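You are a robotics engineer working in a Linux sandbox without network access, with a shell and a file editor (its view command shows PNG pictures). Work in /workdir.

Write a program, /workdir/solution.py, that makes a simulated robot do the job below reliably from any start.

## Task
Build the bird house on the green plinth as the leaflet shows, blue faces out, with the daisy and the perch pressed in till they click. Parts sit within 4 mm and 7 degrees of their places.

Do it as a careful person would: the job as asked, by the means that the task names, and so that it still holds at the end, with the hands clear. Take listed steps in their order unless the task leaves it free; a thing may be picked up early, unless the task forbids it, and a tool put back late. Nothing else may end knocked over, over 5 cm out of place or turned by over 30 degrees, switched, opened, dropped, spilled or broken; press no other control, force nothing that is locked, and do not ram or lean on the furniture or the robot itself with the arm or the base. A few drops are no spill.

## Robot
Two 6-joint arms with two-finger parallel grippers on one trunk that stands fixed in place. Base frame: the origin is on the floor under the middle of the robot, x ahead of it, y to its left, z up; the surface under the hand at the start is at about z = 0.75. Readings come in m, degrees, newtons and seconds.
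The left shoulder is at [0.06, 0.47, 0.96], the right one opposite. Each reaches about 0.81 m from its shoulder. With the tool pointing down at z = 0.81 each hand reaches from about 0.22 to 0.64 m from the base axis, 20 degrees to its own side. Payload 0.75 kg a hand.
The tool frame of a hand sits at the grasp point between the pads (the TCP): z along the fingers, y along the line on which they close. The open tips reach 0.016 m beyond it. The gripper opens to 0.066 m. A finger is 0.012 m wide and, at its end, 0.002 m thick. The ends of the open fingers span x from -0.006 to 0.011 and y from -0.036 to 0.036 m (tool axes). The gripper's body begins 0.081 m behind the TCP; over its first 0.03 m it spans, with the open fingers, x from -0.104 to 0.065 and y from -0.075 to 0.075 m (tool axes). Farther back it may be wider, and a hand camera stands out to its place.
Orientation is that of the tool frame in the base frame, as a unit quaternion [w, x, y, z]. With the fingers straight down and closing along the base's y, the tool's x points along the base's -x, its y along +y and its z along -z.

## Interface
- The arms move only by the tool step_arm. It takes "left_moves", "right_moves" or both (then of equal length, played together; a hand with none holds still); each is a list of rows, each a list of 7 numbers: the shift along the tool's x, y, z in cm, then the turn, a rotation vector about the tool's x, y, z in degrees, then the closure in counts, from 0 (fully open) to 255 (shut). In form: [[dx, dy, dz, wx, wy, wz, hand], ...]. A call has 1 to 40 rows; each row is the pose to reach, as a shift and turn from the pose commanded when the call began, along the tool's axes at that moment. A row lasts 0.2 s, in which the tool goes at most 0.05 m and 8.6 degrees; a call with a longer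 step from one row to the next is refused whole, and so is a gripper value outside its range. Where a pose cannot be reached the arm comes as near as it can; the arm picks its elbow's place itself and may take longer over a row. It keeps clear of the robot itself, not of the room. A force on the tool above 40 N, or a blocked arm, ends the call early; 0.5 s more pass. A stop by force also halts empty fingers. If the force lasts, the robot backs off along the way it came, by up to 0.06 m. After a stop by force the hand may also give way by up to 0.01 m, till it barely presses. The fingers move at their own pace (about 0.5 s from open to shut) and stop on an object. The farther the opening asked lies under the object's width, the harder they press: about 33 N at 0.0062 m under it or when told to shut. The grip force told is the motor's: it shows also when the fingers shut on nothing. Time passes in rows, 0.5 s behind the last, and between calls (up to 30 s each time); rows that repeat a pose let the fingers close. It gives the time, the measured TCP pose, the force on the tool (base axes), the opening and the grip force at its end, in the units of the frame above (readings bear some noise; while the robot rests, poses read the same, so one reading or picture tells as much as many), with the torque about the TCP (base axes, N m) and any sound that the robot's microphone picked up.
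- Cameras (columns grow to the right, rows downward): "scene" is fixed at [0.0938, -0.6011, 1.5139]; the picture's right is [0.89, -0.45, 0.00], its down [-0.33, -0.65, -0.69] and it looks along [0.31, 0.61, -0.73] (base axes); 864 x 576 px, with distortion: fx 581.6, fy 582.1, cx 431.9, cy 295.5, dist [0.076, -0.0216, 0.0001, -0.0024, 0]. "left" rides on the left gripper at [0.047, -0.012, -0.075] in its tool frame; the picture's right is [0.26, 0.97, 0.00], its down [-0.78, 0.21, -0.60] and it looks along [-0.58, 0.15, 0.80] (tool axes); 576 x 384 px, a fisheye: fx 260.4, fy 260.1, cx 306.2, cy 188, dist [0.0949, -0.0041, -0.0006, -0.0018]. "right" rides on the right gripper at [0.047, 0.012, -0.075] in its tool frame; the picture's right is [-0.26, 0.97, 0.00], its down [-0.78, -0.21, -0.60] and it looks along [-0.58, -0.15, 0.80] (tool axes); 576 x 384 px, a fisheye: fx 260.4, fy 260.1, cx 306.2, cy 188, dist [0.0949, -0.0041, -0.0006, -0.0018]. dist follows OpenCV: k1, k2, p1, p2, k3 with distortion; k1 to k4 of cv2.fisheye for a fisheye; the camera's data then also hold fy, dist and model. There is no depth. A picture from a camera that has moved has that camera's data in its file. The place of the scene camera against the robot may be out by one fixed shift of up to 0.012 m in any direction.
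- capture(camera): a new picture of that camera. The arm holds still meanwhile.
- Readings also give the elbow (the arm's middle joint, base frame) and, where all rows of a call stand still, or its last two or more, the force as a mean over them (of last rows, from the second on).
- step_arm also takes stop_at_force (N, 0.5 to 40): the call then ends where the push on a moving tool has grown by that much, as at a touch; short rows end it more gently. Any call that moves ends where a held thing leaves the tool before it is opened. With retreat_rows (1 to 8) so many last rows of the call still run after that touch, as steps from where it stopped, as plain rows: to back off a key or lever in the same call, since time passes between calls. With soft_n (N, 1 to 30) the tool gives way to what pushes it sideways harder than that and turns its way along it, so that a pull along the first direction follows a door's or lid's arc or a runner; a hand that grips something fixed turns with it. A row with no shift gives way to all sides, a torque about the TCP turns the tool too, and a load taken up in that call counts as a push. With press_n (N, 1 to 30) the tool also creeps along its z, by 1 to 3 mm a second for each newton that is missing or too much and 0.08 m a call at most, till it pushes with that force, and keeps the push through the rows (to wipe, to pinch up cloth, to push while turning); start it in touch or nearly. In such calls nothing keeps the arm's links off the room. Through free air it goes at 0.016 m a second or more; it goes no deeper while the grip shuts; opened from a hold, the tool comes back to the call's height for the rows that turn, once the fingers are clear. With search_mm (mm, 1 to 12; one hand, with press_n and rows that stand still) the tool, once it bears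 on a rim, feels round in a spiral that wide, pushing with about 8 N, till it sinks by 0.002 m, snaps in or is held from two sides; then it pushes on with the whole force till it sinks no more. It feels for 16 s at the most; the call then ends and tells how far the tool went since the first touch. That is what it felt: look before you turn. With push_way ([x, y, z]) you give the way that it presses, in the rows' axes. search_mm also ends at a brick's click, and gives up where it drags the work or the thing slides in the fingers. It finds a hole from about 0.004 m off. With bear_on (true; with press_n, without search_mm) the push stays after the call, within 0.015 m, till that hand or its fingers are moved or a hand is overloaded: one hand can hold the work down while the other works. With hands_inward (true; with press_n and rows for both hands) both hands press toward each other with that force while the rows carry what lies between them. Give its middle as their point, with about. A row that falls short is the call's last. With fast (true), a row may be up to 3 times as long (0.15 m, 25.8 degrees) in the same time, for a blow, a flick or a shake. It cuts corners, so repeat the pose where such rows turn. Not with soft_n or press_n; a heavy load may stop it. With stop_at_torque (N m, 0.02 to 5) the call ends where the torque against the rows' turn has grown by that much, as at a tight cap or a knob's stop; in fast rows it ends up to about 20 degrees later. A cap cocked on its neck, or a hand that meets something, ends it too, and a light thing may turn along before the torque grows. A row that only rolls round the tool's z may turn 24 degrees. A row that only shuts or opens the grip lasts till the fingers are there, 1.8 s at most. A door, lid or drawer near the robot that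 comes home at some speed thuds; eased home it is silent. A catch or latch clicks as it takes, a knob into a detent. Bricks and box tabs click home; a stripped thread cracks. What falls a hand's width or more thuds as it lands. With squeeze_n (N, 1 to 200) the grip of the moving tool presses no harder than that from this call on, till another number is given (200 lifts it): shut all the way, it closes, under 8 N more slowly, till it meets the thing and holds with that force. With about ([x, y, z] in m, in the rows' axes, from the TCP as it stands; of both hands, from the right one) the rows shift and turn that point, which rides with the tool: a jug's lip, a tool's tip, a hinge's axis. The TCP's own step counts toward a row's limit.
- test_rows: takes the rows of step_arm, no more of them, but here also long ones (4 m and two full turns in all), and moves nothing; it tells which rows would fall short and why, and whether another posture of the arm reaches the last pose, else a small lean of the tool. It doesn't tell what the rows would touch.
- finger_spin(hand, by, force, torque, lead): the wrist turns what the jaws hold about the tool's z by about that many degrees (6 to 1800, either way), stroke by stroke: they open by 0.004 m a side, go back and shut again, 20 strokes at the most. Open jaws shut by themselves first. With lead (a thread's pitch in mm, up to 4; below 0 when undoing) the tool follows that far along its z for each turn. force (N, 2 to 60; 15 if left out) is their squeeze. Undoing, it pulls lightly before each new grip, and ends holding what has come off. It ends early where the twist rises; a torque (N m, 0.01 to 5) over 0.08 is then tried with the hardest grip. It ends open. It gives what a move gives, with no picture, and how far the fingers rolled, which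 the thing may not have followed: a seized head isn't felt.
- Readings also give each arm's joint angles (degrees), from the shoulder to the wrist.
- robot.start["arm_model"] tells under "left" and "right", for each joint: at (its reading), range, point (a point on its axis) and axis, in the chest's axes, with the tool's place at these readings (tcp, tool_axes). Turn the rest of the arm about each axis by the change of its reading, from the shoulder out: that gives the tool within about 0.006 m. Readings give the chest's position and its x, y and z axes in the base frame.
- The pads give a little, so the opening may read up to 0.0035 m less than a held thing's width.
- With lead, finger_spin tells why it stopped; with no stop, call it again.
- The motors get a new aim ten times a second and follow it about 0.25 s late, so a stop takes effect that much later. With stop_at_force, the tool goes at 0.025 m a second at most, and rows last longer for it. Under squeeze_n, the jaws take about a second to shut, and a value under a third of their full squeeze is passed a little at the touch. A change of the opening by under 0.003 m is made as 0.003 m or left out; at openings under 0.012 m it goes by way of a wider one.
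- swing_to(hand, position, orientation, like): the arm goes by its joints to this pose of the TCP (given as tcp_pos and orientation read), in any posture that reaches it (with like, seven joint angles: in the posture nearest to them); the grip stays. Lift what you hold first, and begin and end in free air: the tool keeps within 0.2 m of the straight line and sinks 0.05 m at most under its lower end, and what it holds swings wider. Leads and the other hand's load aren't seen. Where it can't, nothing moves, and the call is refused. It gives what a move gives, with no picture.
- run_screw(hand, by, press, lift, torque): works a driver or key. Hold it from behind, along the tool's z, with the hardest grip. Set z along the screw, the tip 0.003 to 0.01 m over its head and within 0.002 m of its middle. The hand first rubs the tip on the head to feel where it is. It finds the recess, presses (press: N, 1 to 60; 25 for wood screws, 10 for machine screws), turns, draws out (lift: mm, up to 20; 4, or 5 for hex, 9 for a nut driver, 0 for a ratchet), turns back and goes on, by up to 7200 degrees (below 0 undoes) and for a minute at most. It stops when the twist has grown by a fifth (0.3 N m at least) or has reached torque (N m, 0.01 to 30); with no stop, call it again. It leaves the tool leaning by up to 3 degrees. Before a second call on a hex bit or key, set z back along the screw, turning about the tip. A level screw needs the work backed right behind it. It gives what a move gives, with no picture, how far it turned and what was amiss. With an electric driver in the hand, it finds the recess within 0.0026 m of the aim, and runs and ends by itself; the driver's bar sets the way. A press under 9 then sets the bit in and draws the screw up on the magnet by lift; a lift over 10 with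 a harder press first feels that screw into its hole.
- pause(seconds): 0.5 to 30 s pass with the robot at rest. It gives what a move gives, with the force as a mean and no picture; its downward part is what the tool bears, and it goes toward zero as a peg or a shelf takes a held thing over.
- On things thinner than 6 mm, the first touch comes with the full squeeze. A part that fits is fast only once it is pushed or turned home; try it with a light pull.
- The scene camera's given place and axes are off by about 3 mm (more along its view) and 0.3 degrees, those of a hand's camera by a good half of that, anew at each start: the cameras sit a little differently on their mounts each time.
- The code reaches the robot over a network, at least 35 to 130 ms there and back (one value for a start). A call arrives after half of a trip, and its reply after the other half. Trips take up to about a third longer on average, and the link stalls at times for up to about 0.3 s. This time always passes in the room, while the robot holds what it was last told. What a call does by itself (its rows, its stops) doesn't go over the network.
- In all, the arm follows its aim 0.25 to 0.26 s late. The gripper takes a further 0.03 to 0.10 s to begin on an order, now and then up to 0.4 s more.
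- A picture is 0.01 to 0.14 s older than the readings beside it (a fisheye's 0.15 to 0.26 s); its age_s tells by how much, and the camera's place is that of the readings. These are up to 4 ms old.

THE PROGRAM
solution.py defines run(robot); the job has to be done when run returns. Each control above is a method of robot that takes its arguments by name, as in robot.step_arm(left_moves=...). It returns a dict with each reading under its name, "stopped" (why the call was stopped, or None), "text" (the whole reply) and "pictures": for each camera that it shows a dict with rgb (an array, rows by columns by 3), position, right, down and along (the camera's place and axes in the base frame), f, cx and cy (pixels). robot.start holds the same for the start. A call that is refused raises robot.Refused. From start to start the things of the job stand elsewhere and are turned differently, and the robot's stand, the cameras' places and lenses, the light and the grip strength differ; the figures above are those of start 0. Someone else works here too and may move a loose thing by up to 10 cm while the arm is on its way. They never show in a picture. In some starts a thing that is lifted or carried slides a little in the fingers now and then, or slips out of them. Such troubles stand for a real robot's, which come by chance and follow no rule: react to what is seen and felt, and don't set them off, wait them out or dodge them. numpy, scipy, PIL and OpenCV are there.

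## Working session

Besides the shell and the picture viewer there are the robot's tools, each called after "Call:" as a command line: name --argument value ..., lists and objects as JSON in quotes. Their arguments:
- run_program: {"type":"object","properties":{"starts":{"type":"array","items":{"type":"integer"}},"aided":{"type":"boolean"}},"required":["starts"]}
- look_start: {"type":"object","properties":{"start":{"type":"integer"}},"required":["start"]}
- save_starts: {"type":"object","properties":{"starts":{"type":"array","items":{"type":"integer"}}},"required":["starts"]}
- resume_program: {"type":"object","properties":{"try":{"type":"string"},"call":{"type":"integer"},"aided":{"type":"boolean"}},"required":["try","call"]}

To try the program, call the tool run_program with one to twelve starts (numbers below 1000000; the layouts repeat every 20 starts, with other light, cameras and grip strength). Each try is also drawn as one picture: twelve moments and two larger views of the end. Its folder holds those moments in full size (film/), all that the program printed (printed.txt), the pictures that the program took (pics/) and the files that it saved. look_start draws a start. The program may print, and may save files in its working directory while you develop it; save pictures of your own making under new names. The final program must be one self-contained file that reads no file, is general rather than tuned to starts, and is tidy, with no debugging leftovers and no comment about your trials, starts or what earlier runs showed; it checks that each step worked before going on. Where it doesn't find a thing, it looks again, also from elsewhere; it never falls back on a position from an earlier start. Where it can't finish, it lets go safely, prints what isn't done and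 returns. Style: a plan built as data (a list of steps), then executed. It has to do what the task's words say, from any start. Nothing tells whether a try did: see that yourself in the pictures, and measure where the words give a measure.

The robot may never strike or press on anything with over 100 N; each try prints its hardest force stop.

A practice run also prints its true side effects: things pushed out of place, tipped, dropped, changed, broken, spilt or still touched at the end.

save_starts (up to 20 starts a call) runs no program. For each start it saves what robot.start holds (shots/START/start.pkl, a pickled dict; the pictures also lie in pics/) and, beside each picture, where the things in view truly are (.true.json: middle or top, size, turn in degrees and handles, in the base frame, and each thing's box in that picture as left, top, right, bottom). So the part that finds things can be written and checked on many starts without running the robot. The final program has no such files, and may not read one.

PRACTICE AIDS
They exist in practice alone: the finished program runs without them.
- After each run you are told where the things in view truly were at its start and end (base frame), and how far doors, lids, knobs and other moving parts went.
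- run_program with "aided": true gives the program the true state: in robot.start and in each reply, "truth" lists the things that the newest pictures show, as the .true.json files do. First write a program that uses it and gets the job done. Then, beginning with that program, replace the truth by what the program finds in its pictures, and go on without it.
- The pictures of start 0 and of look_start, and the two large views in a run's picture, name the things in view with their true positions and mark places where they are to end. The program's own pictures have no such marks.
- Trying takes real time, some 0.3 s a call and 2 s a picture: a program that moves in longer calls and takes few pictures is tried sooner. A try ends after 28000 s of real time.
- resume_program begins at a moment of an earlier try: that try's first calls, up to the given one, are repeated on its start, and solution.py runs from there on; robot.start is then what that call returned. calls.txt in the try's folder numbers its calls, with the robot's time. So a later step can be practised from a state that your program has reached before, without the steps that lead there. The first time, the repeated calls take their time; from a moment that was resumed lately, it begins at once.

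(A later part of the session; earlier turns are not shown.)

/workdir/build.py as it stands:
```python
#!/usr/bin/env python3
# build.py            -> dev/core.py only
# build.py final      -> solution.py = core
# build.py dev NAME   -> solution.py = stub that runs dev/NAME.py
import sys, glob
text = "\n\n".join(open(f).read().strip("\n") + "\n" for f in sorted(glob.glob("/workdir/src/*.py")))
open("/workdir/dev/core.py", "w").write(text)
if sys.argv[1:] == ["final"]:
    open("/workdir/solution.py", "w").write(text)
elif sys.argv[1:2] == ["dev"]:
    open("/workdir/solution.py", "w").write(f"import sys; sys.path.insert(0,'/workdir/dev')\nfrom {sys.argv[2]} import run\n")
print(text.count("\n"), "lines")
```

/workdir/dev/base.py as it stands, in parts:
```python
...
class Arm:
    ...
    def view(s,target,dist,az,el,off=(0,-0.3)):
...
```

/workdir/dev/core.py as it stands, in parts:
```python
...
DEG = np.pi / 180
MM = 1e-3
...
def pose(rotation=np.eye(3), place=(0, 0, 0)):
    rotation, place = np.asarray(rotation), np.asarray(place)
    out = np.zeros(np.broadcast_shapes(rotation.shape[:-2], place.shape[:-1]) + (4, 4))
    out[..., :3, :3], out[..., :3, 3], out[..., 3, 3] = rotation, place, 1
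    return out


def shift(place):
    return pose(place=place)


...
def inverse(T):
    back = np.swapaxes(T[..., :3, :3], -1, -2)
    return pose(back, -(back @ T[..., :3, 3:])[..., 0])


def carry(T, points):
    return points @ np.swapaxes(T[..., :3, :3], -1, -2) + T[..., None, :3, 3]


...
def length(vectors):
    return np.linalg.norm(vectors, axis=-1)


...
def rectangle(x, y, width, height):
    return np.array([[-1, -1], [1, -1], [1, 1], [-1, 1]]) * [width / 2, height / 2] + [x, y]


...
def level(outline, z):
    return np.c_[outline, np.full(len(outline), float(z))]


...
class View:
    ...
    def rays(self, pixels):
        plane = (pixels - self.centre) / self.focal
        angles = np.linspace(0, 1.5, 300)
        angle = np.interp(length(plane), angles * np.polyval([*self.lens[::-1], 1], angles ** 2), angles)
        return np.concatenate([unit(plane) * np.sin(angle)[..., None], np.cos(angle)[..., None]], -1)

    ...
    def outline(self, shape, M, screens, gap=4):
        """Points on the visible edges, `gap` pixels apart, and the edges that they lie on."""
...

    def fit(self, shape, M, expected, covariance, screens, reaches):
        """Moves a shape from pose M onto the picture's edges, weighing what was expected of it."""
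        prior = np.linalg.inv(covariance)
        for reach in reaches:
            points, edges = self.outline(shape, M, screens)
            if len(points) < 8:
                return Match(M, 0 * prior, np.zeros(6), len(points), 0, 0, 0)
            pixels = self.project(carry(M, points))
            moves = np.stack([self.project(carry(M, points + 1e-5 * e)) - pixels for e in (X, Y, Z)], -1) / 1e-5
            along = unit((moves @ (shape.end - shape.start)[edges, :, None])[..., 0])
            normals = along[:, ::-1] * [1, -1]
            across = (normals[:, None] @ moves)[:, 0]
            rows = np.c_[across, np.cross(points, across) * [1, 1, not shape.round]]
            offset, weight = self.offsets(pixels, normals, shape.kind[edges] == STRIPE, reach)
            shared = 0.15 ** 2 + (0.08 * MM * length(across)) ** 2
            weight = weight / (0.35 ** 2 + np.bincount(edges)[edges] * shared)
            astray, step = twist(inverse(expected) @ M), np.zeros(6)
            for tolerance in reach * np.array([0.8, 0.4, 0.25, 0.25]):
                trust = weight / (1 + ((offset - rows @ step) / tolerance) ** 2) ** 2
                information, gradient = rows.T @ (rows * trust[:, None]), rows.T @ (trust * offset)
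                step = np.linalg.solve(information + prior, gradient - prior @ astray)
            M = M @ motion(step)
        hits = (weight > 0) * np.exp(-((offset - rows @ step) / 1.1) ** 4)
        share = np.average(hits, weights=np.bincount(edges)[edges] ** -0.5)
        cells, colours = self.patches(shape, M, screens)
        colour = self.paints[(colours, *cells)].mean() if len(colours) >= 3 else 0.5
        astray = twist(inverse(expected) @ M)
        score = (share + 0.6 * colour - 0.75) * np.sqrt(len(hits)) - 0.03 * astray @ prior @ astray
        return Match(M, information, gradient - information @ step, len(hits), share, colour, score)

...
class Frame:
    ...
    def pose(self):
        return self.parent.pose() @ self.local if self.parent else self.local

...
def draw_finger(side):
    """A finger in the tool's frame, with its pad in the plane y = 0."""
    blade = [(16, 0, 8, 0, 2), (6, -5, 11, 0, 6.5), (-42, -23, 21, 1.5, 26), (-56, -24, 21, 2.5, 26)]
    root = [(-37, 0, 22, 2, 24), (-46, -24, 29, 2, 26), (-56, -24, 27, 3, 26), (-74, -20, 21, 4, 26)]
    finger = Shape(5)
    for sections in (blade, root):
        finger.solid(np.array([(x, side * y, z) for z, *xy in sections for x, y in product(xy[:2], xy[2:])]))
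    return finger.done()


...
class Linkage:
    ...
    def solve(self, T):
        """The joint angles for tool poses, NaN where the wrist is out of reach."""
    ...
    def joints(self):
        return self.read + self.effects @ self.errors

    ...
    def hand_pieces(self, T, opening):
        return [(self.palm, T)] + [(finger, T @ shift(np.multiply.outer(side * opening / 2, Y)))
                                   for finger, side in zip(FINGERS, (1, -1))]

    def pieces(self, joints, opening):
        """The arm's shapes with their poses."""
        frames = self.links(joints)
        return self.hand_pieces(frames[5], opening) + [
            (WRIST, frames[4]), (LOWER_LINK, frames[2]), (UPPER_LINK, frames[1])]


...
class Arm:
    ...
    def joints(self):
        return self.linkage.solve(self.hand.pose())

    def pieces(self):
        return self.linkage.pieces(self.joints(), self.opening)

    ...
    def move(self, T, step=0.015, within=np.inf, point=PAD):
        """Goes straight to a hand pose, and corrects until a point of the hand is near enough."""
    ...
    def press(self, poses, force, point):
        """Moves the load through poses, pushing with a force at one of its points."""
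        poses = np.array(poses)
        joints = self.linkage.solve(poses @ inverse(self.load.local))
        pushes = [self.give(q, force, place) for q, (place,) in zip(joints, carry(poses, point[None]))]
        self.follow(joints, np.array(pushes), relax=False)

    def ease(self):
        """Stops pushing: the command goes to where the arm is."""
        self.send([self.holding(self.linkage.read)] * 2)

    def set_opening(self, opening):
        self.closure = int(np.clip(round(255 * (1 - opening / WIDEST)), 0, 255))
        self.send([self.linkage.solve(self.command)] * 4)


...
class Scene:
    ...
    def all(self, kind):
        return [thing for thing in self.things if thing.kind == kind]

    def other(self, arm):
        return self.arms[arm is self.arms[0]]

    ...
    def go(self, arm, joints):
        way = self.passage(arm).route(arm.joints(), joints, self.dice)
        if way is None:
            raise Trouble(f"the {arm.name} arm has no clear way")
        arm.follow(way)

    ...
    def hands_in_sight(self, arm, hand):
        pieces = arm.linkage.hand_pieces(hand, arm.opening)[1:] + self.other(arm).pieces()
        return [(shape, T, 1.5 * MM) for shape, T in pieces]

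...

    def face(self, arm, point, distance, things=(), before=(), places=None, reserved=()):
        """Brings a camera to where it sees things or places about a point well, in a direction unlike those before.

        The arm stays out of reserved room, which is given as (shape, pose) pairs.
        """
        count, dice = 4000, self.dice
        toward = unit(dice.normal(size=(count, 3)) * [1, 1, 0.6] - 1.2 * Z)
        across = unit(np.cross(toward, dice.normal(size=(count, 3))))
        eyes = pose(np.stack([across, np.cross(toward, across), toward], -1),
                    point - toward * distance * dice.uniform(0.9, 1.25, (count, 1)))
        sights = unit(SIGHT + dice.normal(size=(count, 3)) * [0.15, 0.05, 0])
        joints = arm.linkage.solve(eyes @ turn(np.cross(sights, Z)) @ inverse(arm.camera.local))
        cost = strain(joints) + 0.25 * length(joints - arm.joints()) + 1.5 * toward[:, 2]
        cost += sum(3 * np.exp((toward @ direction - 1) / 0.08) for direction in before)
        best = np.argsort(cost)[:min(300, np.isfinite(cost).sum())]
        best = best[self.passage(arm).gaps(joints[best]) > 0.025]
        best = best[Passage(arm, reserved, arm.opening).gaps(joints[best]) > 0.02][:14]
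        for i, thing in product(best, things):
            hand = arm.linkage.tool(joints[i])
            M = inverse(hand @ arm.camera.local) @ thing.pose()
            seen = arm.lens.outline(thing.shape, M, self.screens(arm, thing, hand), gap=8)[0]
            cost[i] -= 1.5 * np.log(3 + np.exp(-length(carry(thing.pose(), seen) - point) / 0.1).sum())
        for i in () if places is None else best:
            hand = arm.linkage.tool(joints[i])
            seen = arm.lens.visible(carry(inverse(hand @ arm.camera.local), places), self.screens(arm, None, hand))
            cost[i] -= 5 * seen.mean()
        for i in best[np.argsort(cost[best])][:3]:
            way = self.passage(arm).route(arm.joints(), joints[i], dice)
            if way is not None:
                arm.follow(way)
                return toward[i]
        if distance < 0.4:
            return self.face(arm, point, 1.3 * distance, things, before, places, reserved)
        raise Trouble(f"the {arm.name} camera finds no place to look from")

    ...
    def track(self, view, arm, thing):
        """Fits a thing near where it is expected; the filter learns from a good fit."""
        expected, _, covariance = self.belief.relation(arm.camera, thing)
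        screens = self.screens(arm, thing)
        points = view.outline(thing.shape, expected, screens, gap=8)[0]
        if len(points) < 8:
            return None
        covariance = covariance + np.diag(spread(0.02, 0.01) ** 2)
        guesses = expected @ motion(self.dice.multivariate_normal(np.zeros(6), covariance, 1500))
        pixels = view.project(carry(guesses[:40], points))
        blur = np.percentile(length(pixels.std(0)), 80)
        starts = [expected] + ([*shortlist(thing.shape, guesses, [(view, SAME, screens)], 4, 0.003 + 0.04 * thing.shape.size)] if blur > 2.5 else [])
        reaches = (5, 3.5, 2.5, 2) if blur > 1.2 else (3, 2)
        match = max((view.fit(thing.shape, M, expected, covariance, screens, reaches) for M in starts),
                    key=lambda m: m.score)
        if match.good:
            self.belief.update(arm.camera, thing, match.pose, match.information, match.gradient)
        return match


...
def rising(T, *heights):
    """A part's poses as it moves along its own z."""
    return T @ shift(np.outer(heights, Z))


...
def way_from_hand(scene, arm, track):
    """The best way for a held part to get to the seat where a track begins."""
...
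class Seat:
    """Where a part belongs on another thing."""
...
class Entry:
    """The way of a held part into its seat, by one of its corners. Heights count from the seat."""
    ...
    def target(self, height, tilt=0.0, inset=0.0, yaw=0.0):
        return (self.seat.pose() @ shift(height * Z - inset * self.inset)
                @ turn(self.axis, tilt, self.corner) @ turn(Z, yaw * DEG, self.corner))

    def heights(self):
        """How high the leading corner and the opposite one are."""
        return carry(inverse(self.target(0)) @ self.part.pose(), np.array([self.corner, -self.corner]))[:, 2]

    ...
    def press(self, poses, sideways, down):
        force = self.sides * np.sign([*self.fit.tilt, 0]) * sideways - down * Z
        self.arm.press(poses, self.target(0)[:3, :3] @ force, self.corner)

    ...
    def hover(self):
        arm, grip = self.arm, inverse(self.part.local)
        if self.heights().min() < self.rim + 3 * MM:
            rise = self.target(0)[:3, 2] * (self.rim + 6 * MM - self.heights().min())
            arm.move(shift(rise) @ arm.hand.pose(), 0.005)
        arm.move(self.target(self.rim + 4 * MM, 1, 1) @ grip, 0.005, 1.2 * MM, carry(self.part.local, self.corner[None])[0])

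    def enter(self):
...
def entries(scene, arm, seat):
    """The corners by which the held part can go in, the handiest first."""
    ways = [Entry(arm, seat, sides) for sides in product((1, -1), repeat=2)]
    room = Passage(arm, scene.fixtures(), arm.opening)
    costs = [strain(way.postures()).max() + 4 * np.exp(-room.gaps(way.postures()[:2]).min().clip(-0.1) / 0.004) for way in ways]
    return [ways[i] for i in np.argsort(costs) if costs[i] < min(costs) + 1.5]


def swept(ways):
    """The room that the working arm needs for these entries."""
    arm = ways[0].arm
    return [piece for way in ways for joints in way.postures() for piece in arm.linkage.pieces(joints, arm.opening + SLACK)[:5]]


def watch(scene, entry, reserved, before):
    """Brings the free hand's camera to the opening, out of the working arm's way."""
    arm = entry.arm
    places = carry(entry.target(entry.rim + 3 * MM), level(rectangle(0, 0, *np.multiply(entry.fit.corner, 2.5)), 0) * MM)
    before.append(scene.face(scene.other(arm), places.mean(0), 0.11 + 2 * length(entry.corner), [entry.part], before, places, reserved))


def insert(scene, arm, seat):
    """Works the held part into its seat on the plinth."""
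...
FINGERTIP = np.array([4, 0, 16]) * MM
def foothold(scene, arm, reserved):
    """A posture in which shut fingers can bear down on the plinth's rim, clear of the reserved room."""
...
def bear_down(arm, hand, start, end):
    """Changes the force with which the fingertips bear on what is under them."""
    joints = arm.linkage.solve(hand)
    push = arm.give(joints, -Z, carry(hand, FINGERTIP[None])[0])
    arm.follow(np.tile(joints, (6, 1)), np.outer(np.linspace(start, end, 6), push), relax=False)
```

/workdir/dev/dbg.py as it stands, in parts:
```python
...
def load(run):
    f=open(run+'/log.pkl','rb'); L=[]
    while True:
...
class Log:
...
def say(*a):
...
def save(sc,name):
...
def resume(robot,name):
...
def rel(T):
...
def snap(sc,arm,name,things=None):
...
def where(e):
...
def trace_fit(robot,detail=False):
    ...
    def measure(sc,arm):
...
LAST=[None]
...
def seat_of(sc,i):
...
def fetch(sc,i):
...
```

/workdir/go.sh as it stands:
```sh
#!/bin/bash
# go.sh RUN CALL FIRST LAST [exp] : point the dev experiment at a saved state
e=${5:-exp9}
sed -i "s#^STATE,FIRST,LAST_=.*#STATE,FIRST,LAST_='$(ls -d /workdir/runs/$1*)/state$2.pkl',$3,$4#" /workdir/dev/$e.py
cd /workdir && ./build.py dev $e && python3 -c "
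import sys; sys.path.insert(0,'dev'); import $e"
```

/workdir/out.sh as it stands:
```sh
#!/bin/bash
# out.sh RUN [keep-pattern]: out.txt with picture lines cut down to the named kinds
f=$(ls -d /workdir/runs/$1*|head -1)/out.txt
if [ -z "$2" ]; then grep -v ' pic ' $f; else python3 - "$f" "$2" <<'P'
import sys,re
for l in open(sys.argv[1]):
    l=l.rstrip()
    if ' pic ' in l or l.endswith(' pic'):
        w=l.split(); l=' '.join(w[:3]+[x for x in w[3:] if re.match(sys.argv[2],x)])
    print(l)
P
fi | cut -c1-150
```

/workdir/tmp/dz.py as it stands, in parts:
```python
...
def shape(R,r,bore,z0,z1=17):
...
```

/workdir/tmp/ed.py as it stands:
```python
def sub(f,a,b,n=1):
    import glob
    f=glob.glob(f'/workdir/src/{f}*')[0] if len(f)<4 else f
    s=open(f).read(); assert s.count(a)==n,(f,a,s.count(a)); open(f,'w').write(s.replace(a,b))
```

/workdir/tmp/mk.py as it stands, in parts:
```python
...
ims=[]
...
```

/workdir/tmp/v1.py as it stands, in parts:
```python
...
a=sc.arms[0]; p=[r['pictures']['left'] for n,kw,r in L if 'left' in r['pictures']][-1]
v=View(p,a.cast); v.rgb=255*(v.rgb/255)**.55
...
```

View /workdir/tmp/a.png

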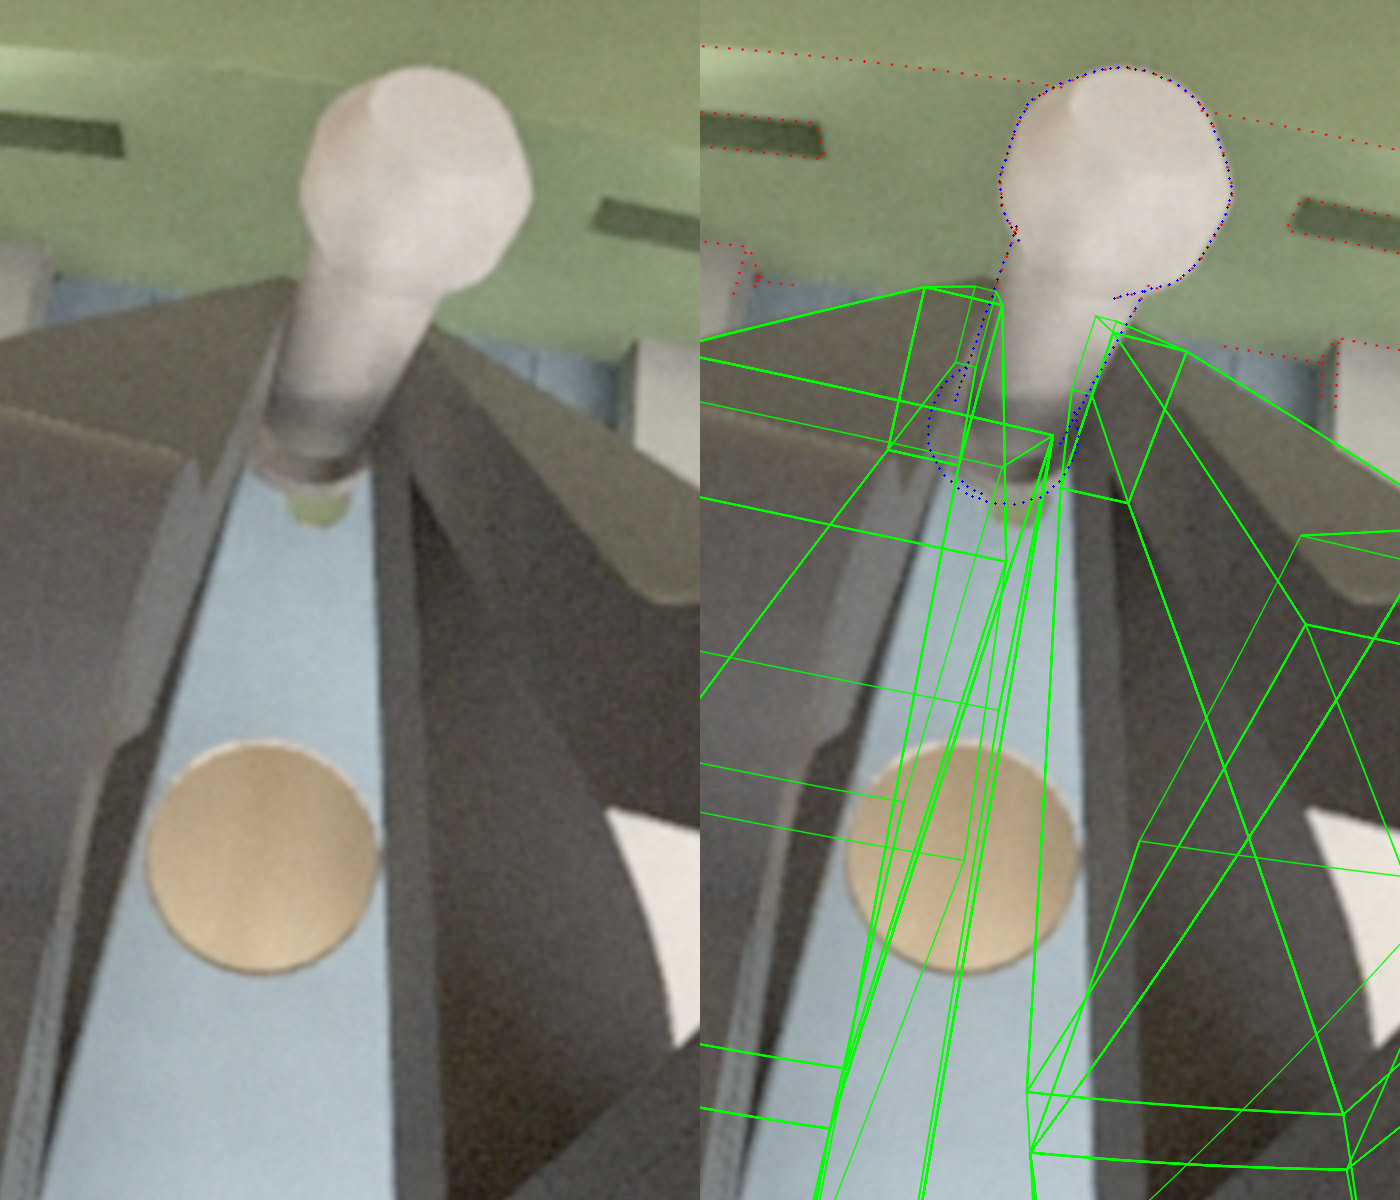

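```bash
cd /workdir && cat >> tmp/v1.py <<'EOF'
C=a.camera.local
def hit(pts,plane):
    for u,w in pts:
        r=C[:3,:3]@v.rays(np.array([(u+900)/4-.4,(w+200)/4-.4])); o=C[:3,3]*1e3; n,d=plane; t=(d-n@o)/(n@r); p=o+t*r
        print('  ',p.round(1),'beyond pad',round(abs(p[1])-a.opening*500,1))
top=(np.array([1,0,10/48]),11+6*10/48); bot=(np.array([1,0,-18/48]),-5-6*18/48)
print('left top rail inner edge'); hit([(285,300),(240,440),(140,730),(100,770),(75,950),(20,1200)],top)
print('left top rail outer edge'); hit([(200,470),(120,730),(85,790),(0,1200)],top)
print('left bottom rail'); hit([(235,470),(165,720),(90,1000),(45,1200)],bot)
print('right bottom rail'); hit([(370,480),(380,800),(400,1200)],bot)
print('right top?'); hit([(435,325),(410,470),(500,640),(590,820),(660,1080)],top)
EOF
python3 tmp/v1.py; python3 tmp/mk.py tmp/a.png 2 1.3 $(ls runs/029_start0/pics/*left.png | tail -1) $(ls runs/027_start0/pics/*left.png | sed -n 12p)
```

```text
[-12.63  -0.37  20.24]mm [89.36 90.01 54.31]deg 0.0095
left top rail inner edge
   [10.9 -6.2  6.4] beyond pad 1.4
   [ 18.5  -9.1 -30.1] beyond pad 4.3
   [ 23.6 -11.3 -54.4] beyond pad 6.5
   [ 24.  -12.1 -56.4] beyond pad 7.3
   [ 25.2 -11.8 -62.3] beyond pad 7.1
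   [ 26.4 -12.  -67.8] beyond pad 7.3
left top rail outer edge
   [ 19.6 -10.7 -35.1] beyond pad 6.0
   [ 23.6 -11.8 -54.6] beyond pad 7.0
   [ 24.2 -12.3 -57.3] beyond pad 7.6
   [ 26.4 -12.3 -67.9] beyond pad 7.6
left bottom rail
   [-5.4 -6.7  5. ] beyond pad 2.0
   [-14.1  -8.8 -18.2] beyond pad 4.1
   [-21.6 -10.6 -38.3] beyond pad 5.9
   [-26.3 -11.4 -50.9] beyond pad 6.7
right bottom rail
   [-4.6  5.6  7. ] beyond pad 0.8
   [-15.2   8.5 -21.3] beyond pad 3.8
   [-25.4  12.1 -48.5] beyond pad 7.3
right top?
   [ 9.8  7.6 11.7] beyond pad 2.9
   [ 18.3  -0.3 -28.8] beyond pad -4.4
   [ 21.7   0.9 -45.2] beyond pad -3.8
   [ 23.7   1.6 -55. ] beyond pad -3.2
   [ 25.6   0.7 -63.9] beyond pad -4.1
```

View /workdir/tmp/a.png

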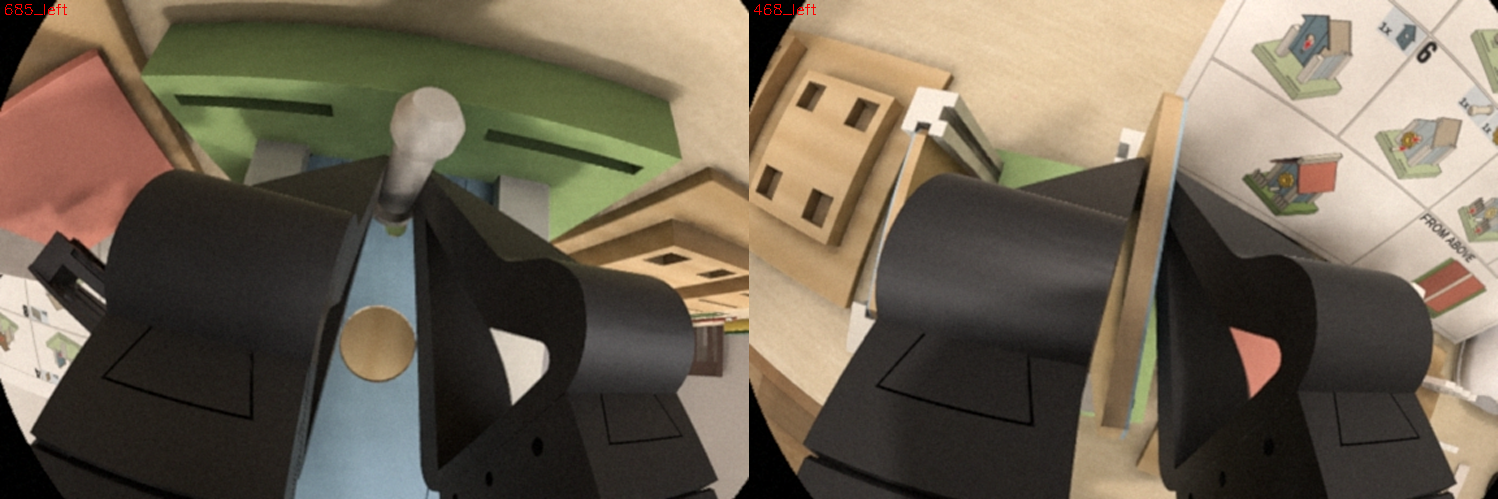

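```bash
cd /workdir && python3 - <<'EOF'
import sys; sys.path.insert(0,'tmp')
from ed import sub
sub('50','''    blade = [(16, 0, 8, 0, 2), (6, -5, 11, 0, 6.5), (-42, -23, 21, 1.5, 26), (-56, -24, 21, 2.5, 26)]
    root = [(-37, 0, 22, 2, 24), (-46, -24, 29, 2, 26), (-56, -24, 27, 3, 26), (-74, -20, 21, 4, 26)]''',
'''    blade = [(16, 0, 8, 0, 2), (6, -5, 11, 0.8, 6.5), (-42, -23, 21, 6, 26), (-56, -24, 21, 7.5, 26)]
    root = [(-37, 0, 22, 5.5, 24), (-46, -24, 29, 6.5, 26), (-56, -24, 27, 7.5, 26), (-74, -20, 21, 7.5, 26)]''')
sub('70','''        pieces = arm.linkage.hand_pieces(hand, arm.opening)[1:] + self.other(arm).pieces()
        return [(shape, T, 1.5 * MM) for shape, T in pieces]''','''        fingers = [(shape, T, 0.7 * MM) for shape, T in arm.linkage.hand_pieces(hand, arm.opening)[1:]]
        return fingers + [(shape, T, 1.5 * MM) for shape, T in self.other(arm).pieces()]''')
sub('70','''places=None, reserved=()):''','''places=None, reserved=(), steep=1.5):''')
sub('70','''+ 1.5 * toward[:, 2]''','''+ steep * toward[:, 2]''')
sub('70','''> 0.02][:14]''','''> 0.02][:30]''')
sub('70',"things, before, places, reserved)\n        raise", "things, before, places, reserved, steep)\n        raise")
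sub('80','''    places = carry(entry.target(entry.rim + 3 * MM), level(rectangle(0, 0, *np.multiply(entry.fit.corner, 2.5)), 0) * MM)
    before.append(scene.face(scene.other(arm), places.mean(0), 0.11 + 2 * length(entry.corner), [entry.part], before, places, reserved))''',
'''    corners = level(rectangle(0, 0, *np.multiply(entry.fit.corner, 2) + 2), -1) * MM
    places = carry(np.array([entry.target(entry.rim + 3 * MM), entry.part.pose()]), corners).reshape(-1, 3)
    distance = 0.11 + 2 * length(entry.corner)
    before.append(scene.face(scene.other(arm), places.mean(0), distance, [entry.part], before, places, reserved, steep=0))''')
sub('70','''        match = max((view.fit(thing.shape, M, expected, covariance, screens, reaches) for M in starts),''','''        gap = 2 if thing.shape.round else 4
        match = max((view.fit(thing.shape, M, expected, covariance, screens, reaches, gap) for M in starts),''')
sub('70','''        points = view.outline(thing.shape, expected, screens, gap=8)[0]
        if len(points) < 8:''','''        gap = 2 if thing.shape.round else 4
        points = view.outline(thing.shape, expected, screens, 2 * gap)[0]
        if len(points) < 8:''')
sub('70','''        gap = 2 if thing.shape.round else 4
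        match =''','''        match =''')
sub('30','def fit(self, shape, M, expected, covariance, screens, reaches):','def fit(self, shape, M, expected, covariance, screens, reaches, gap=4):')
sub('30','points, edges = self.outline(shape, M, screens)','points, edges = self.outline(shape, M, screens, gap)')
EOF
cat > dev/exp11.py <<'EOF'
from dbg import *
STATE,FIRST,LAST_='',0,6
def run(robot):
    sc=resume(robot,STATE); robot=sc.robot; trace_fit(robot,True); pl=sc.all('plinth')[0]
    held=[a for a in sc.arms if a.load]
    if held:
        arm=held[0]; seat=seat_of(sc,FIRST); seat=Seat(seat.base,seat.local@way_from_hand(sc,arm,rising(seat.pose(),0,.017)).symmetry)
    else: arm,seat=fetch(sc,FIRST)
    o=sc.other(arm)
    ways=entries(sc,arm,seat); e=LAST[0]=ways[0]; say([w.sides for w in ways])
    sc.go(arm,e.joints([e.target(e.rim+.02,1,1)])[0]); before=[]
    for i in range(2):
        watch(sc,e,swept(ways),before); core.measure(sc,arm); snap(sc,o,f'obs{i}')
    snap(sc,arm,'own')
    o.set_opening(0); H=foothold(sc,o,swept(ways)); say('foot',rel(inverse(pl.pose())@H@shift(FINGERTIP)),o.linkage.solve(H)/DEG)
    sc.go(o,o.linkage.solve(shift(.02*Z)@H)); core.measure(sc,arm)
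    o.move(shift(.004*Z)@H,.005,1.5*MM); bear_down(o,H,0,22); say('down',rel(inverse(H)@o.hand.pose()),o.reply[o.name+'_ft_force'])
    core.measure(sc,arm); sc.seat=seat; save(sc,f'state{robot.n}.pkl')
    e.hover(); e.enter(); core.measure(sc,arm); snap(sc,arm,'own2'); save(sc,f'state{robot.n}.pkl')
    if e.heights().min()<e.rim-.5*MM:
        R=e.target(0)[:3,:3]
        for F in range(3,25,3):
            e.press([e.target(e.heights().mean())]*2,0,F); say(F,(arm.reply[arm.name+'_ft_force']@R).round(1),(o.reply[o.name+'_ft_force']@R).round(1))
            if sc.clicks or e.heights().min()<-6*MM: break
        for f in np.arange(F,-1,-6): e.press([e.target(e.heights().mean())]*2,0,f)
        arm.ease(); core.measure(sc,arm); snap(sc,arm,'own3')
    save(sc,f'state{robot.n}.pkl')
EOF
./go.sh 029 601 8 9 exp11
```

```text
1834 lines
```

Call:
resume_program --try "029_start0" --call 601 --aided true

```text
start 0: the program ran to its end; ended at 1180 s after 51 calls; force stops 0; side effects: house plinth is still touched; house perch is still touched; picture: runs/031_start0/film.png
truly, at the start (base frame, m): bird house plinth middle [0.429, 0.044, 0.763], turned -77.0 degrees; grooved post middle [0.388, 0.292, 0.82], turned -84.0 degrees; grooved post middle [0.467, 0.3, 0.82], turned 6.0 degrees; grooved post middle [0.394, 0.227, 0.82], turned -84.0 degrees; grooved post middle [0.474, 0.236, 0.82], turned -174.0 degrees; side wall middle [0.343, 0.408, 0.81], turned -84.0 degrees; side wall middle [0.391, 0.413, 0.81], turned -84.0 degrees; drilled gable middle [0.442, 0.418, 0.841], turned -84.0 degrees; plain gable middle [0.487, 0.423, 0.841], turned -84.0 degrees; picket fence middle [0.438, -0.333, 0.792], turned -90.0 degrees; picket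 fence middle [0.491, -0.333, 0.792], turned -90.0 degrees; pitched roof middle [0.452, -0.173, 0.809], turned -90.0 degrees; daisy ring middle [0.364, -0.285, 0.767], turned -90.0 degrees; perch peg middle [0.351, -0.373, 0.767], turned 79.0 degrees; parts board middle [0.432, -0.233, 0.761], turned -90.0 degrees; leaflet middle [0.65, -0.19, 0.883], turned -90.0 degrees
truly, at the end (base frame, m): bird house plinth middle [0.428, 0.049, 0.763], turned -75.0 degrees; grooved post middle [0.504, 0.017, 0.813], turned 105.0 degrees; grooved post middle [0.382, 0.088, 0.814], turned -75.0 degrees; grooved post middle [0.478, 0.114, 0.813], turned -165.0 degrees; grooved post middle [0.408, -0.009, 0.814], turned 15.0 degrees; side wall middle [0.431, 0.101, 0.823], turned -165.0 degrees; side wall middle [0.457, 0.005, 0.823], turned 15.0 degrees; drilled gable middle [0.395, 0.04, 0.854], turned -75.0 degrees; plain gable middle [0.491, 0.065, 0.854], turned 105.0 degrees; picket fence middle [0.437, -0.333, 0.792], turned -90.0 degrees; picket fence middle [0.49, -0.333, 0.792], turned -90.0 degrees; pitched roof middle [0.452, -0.173, 0.809], turned -90.0 degrees; daisy ring middle [0.364, -0.285, 0.767], turned -90.0 degrees; perch peg middle [0.367, 0.033, 0.801], turned -31.0 degrees; parts board middle [0.432, -0.233, 0.761], turned -90.0 degrees; leaflet middle [0.65, -0.19, 0.883], turned -90.0 degrees
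```

```bash
cd /workdir && ./out.sh 031 'perch|drille|plinth'; python3 tmp/mk.py tmp/a.png 2 0.66 runs/031_start0/o{bs0,bs1,wn,wn2}.png
```

```text
[array([1, 1, 0]), array([-1,  1,  0])]
[606] r pic plinth:134/0.94 drille:74/0.95 perch:26/0.88
[608] l pic plinth:392/0.95 drille:60/0.71 perch:105/0.88
[608]   seen [-2.9 -3.7 20.3][-9.1 9.  0.3] slip [-0.  0. -0.][-0.1 -0.2 -0.1] plinth [ 0.1  0.  -0.1]
[610] r pic plinth:132/0.95 drille:82/0.91 perch:25/0.85
[614] r pic plinth:173/0.96 drille:128/0.78 perch:38/0.92
[616] l pic plinth:411/0.95 drille:59/0.80 perch:110/0.84
[616]   seen [-3.7 -3.3 20.4][-8.5 9.5 0.1] slip [ 0.  -0.1  0.2][0.2 0.6 0.4] plinth [-0.1  0.1  0.2]
[618] r pic plinth:169/0.96 drille:129/0.79 perch:39/0.90
[620] l pic plinth:410/0.94 drille:59/0.78 perch:109/0.85
foot [78.   -8.41 26.  ]mm [-166.66  -21.88   41.98]deg [ 40.72  47.22  73.78  33.3   47.47 -98.7 ]
[624] r pic plinth:283/0.94
[626] l pic plinth:402/0.96 drille:58/0.76 perch:110/0.88
[626]   seen [-3.4 -3.2 20.5][-9.3 9.2 0.1] slip [-0.1  0.1 -0. ][-0.2 -0.5 -0.3] plinth [ 0.3 -0.1 -0. ]
down [-1.69 -2.62 -1.27]mm [ 0.15 -0.55  0.24]deg [-5.6, -5.1, 27.0]
[632] r pic plinth:270/0.93
[634] l pic plinth:408/0.93 drille:60/0.79 perch:105/0.93
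[634]   seen [-3. -1.2 20.9][-6.9 8.6 -0.2] slip [0.3 0.2 1. ][-0.4  2.6 -0.5] plinth [0.1 0.3 0. ]
[639]   hover [1 1] [-3.4 -3.9 4.4][-9.3 9.1 0.4]
[640]   press  [-2. -3.3 -2.5][-9.1 8.7 0.3]
[641]   press  [0.2 1.3 -2.6][-8.9 8.9 -0.1]
[642]   press  [1.4 1.3 -1.9][-5.9 6. -0.1]
[643]   press  [0.7 1.5 -1.8][-3.  2.6 -0. ]
[644]   press  [0.2 1.5 -1.2][-0.2 0.2 0.1]
[645]   press  [0.3 1.7 -1.7][-0.1 -0.2 0. ]
[646]   enter  [0.3 1.8 -0.7][-0. -0.5 0.2]
[648] r pic plinth:270/0.93
[650] l pic plinth:364/0.90 drille:87/0.78 perch:105/0.87
[650]   seen [0. 1.7 0.1][0.2 -0.4 0.5] slip [-0. -0. -0.][-0.  -0.2 -0. ] plinth [-0.1  0.5  0. ]
[652] l pic plinth:368/0.91 drille:86/0.78 perch:103/0.91
```

View /workdir/tmp/a.png

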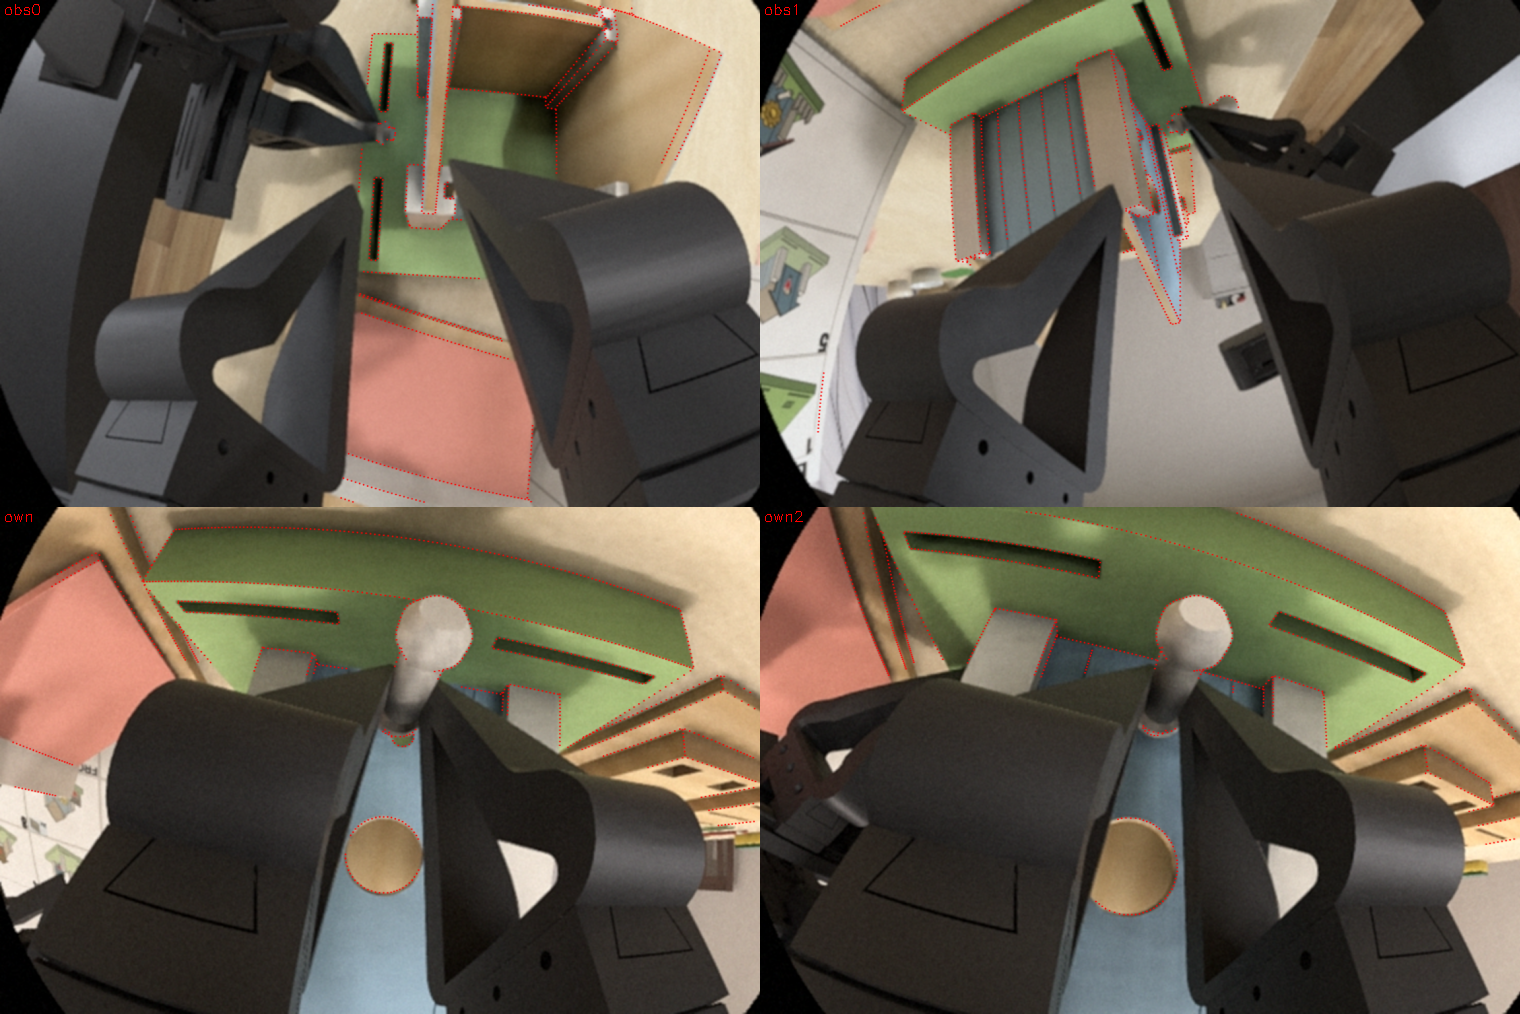

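```bash
cd /workdir && cat > dev/exp12.py <<'EOF'
from dbg import *
STATE,FIRST,LAST_='',0,6
def run(robot):
    sc=resume(robot,STATE); robot=sc.robot; trace_fit(robot,True); pl=sc.all('plinth')[0]; arm=[a for a in sc.arms if a.load][0]; o=sc.other(arm)
    e=LAST[0]=Entry(arm,sc.seat,(1,1)); R=e.target(0)[:3,:3]; T=arm.load.pose()
    for F in range(3,25,3):
        arm.press([T]*2,-F*R[:,2],np.zeros(3)); say(F,where(e),(arm.reply[arm.name+'_ft_force']@R).round(1),(o.reply[o.name+'_ft_force']@R).round(1))
        if sc.clicks or e.heights().min()<-8*MM: break
    snap(sc,arm,'own2')
    for f in np.arange(F,-1,-6): arm.press([T]*2,-f*R[:,2],np.zeros(3)); say(f,where(e))
    arm.ease(); core.measure(sc,arm); snap(sc,arm,'own3')
    save(sc,f'state{robot.n}.pkl')
EOF
./go.sh 031 652 8 9 exp12
```

```text
1834 lines
```

Call:
resume_program --try "031_start0" --call 652 --aided true

```text
start 0: the program ran to its end; ended at 1205 s after 19 calls; force stops 0; side effects: house plinth is still touched; house perch is still touched; picture: runs/032_start0/film.png
truly, at the start (base frame, m): bird house plinth middle [0.429, 0.044, 0.763], turned -77.0 degrees; grooved post middle [0.388, 0.292, 0.82], turned -84.0 degrees; grooved post middle [0.467, 0.3, 0.82], turned 6.0 degrees; grooved post middle [0.394, 0.227, 0.82], turned -84.0 degrees; grooved post middle [0.474, 0.236, 0.82], turned -174.0 degrees; side wall middle [0.343, 0.408, 0.81], turned -84.0 degrees; side wall middle [0.391, 0.413, 0.81], turned -84.0 degrees; drilled gable middle [0.442, 0.418, 0.841], turned -84.0 degrees; plain gable middle [0.487, 0.423, 0.841], turned -84.0 degrees; picket fence middle [0.438, -0.333, 0.792], turned -90.0 degrees; picket fence middle [0.491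, -0.333, 0.792], turned -90.0 degrees; pitched roof middle [0.452, -0.173, 0.809], turned -90.0 degrees; daisy ring middle [0.364, -0.285, 0.767], turned -90.0 degrees; perch peg middle [0.351, -0.373, 0.767], turned 79.0 degrees; parts board middle [0.432, -0.233, 0.761], turned -90.0 degrees; leaflet middle [0.65, -0.19, 0.883], turned -90.0 degrees
truly, at the end (base frame, m): bird house plinth middle [0.437, 0.052, 0.763], turned -79.0 degrees; grooved post middle [0.51, 0.015, 0.813], turned 100.0 degrees; grooved post middle [0.392, 0.095, 0.814], turned -79.0 degrees; grooved post middle [0.492, 0.113, 0.813], turned -170.0 degrees; grooved post middle [0.41, -0.004, 0.814], turned 11.0 degrees; side wall middle [0.444, 0.104, 0.823], turned -170.0 degrees; side wall middle [0.462, 0.006, 0.823], turned 10.0 degrees; drilled gable middle [0.399, 0.047, 0.856], turned -79.0 degrees; plain gable middle [0.501, 0.064, 0.854], turned 101.0 degrees; picket fence middle [0.437, -0.333, 0.792], turned -90.0 degrees; picket fence middle [0.49, -0.333, 0.792], turned -90.0 degrees; pitched roof middle [0.452, -0.173, 0.809], turned -90.0 degrees; daisy ring middle [0.364, -0.285, 0.767], turned -90.0 degrees; perch peg middle [0.379, 0.039, 0.803], turned -35.0 degrees; parts board middle [0.432, -0.233, 0.761], turned -90.0 degrees; leaflet middle [0.65, -0.19, 0.883], turned -90.0 degrees
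```

```bash
cd /workdir && ./out.sh 032 'perch|drille|plinth'
```

```text
3 [0.8 1.7 -1.2][0.3 -0.5 0.5] [-0.5 -0.5  1.9] [ -0.3 -27.5   0.8]
6 [1.  1.4 -2.8][0.3 -0.8 0.6] [-0.3  1.2  5.1] [ -0.1 -27.2   0.6]
9 [0.8 1.2 -3.4][0.1 -0.7 0.6] [-7.6 -0.   5.7] [  0.4 -25.1  -0.4]
12 [0.7 1. -4.1][0.1 -0.7 0.6] [-3.8  0.4  9.1] [  1.2 -26.1   0. ]
15 [0.8 0.7 -6. ][0.1 -0.6 0.6] [-6.2  0.1 12.5] [  0.2 -25.9  -0.9]
[658] >>> heard: snap
18 [4.8 -0.7 -17. ][-0.5 -1.6 0.7] [-6.6 -0.1 11.4] [  2.6 -21.9  -3.1]
[660] l pic plinth:247/0.11!0.8 drille:107/0.15!0.7 perch:90/0.84
18 [5.4 -0.8 -17.4][-0.4 -1.6 0.5]
12 [6.  -0.7 -17.3][-0.4 -1.6 0.5]
6 [6.2 -0.5 -16.5][-0.3 -1.7 0.5]
0 [4.6  0.1 -12.6][-0.2 -1.4 0.7]
[667] r pic plinth:277/0.34!0.6
[669] l pic plinth:326/0.91 drille:81/0.35!0.8 perch:104/0.90
[669]   seen [0.1 -0.2 -3. ][-0.2 -5.5 0.8] slip [-0.1  0.1  0. ][ 0.1 -0.1  0.1] plinth [-1.2  9.6 -4.2]
[671] l pic plinth:327/0.94 drille:79/0.30!0.9 perch:104/0.84
```

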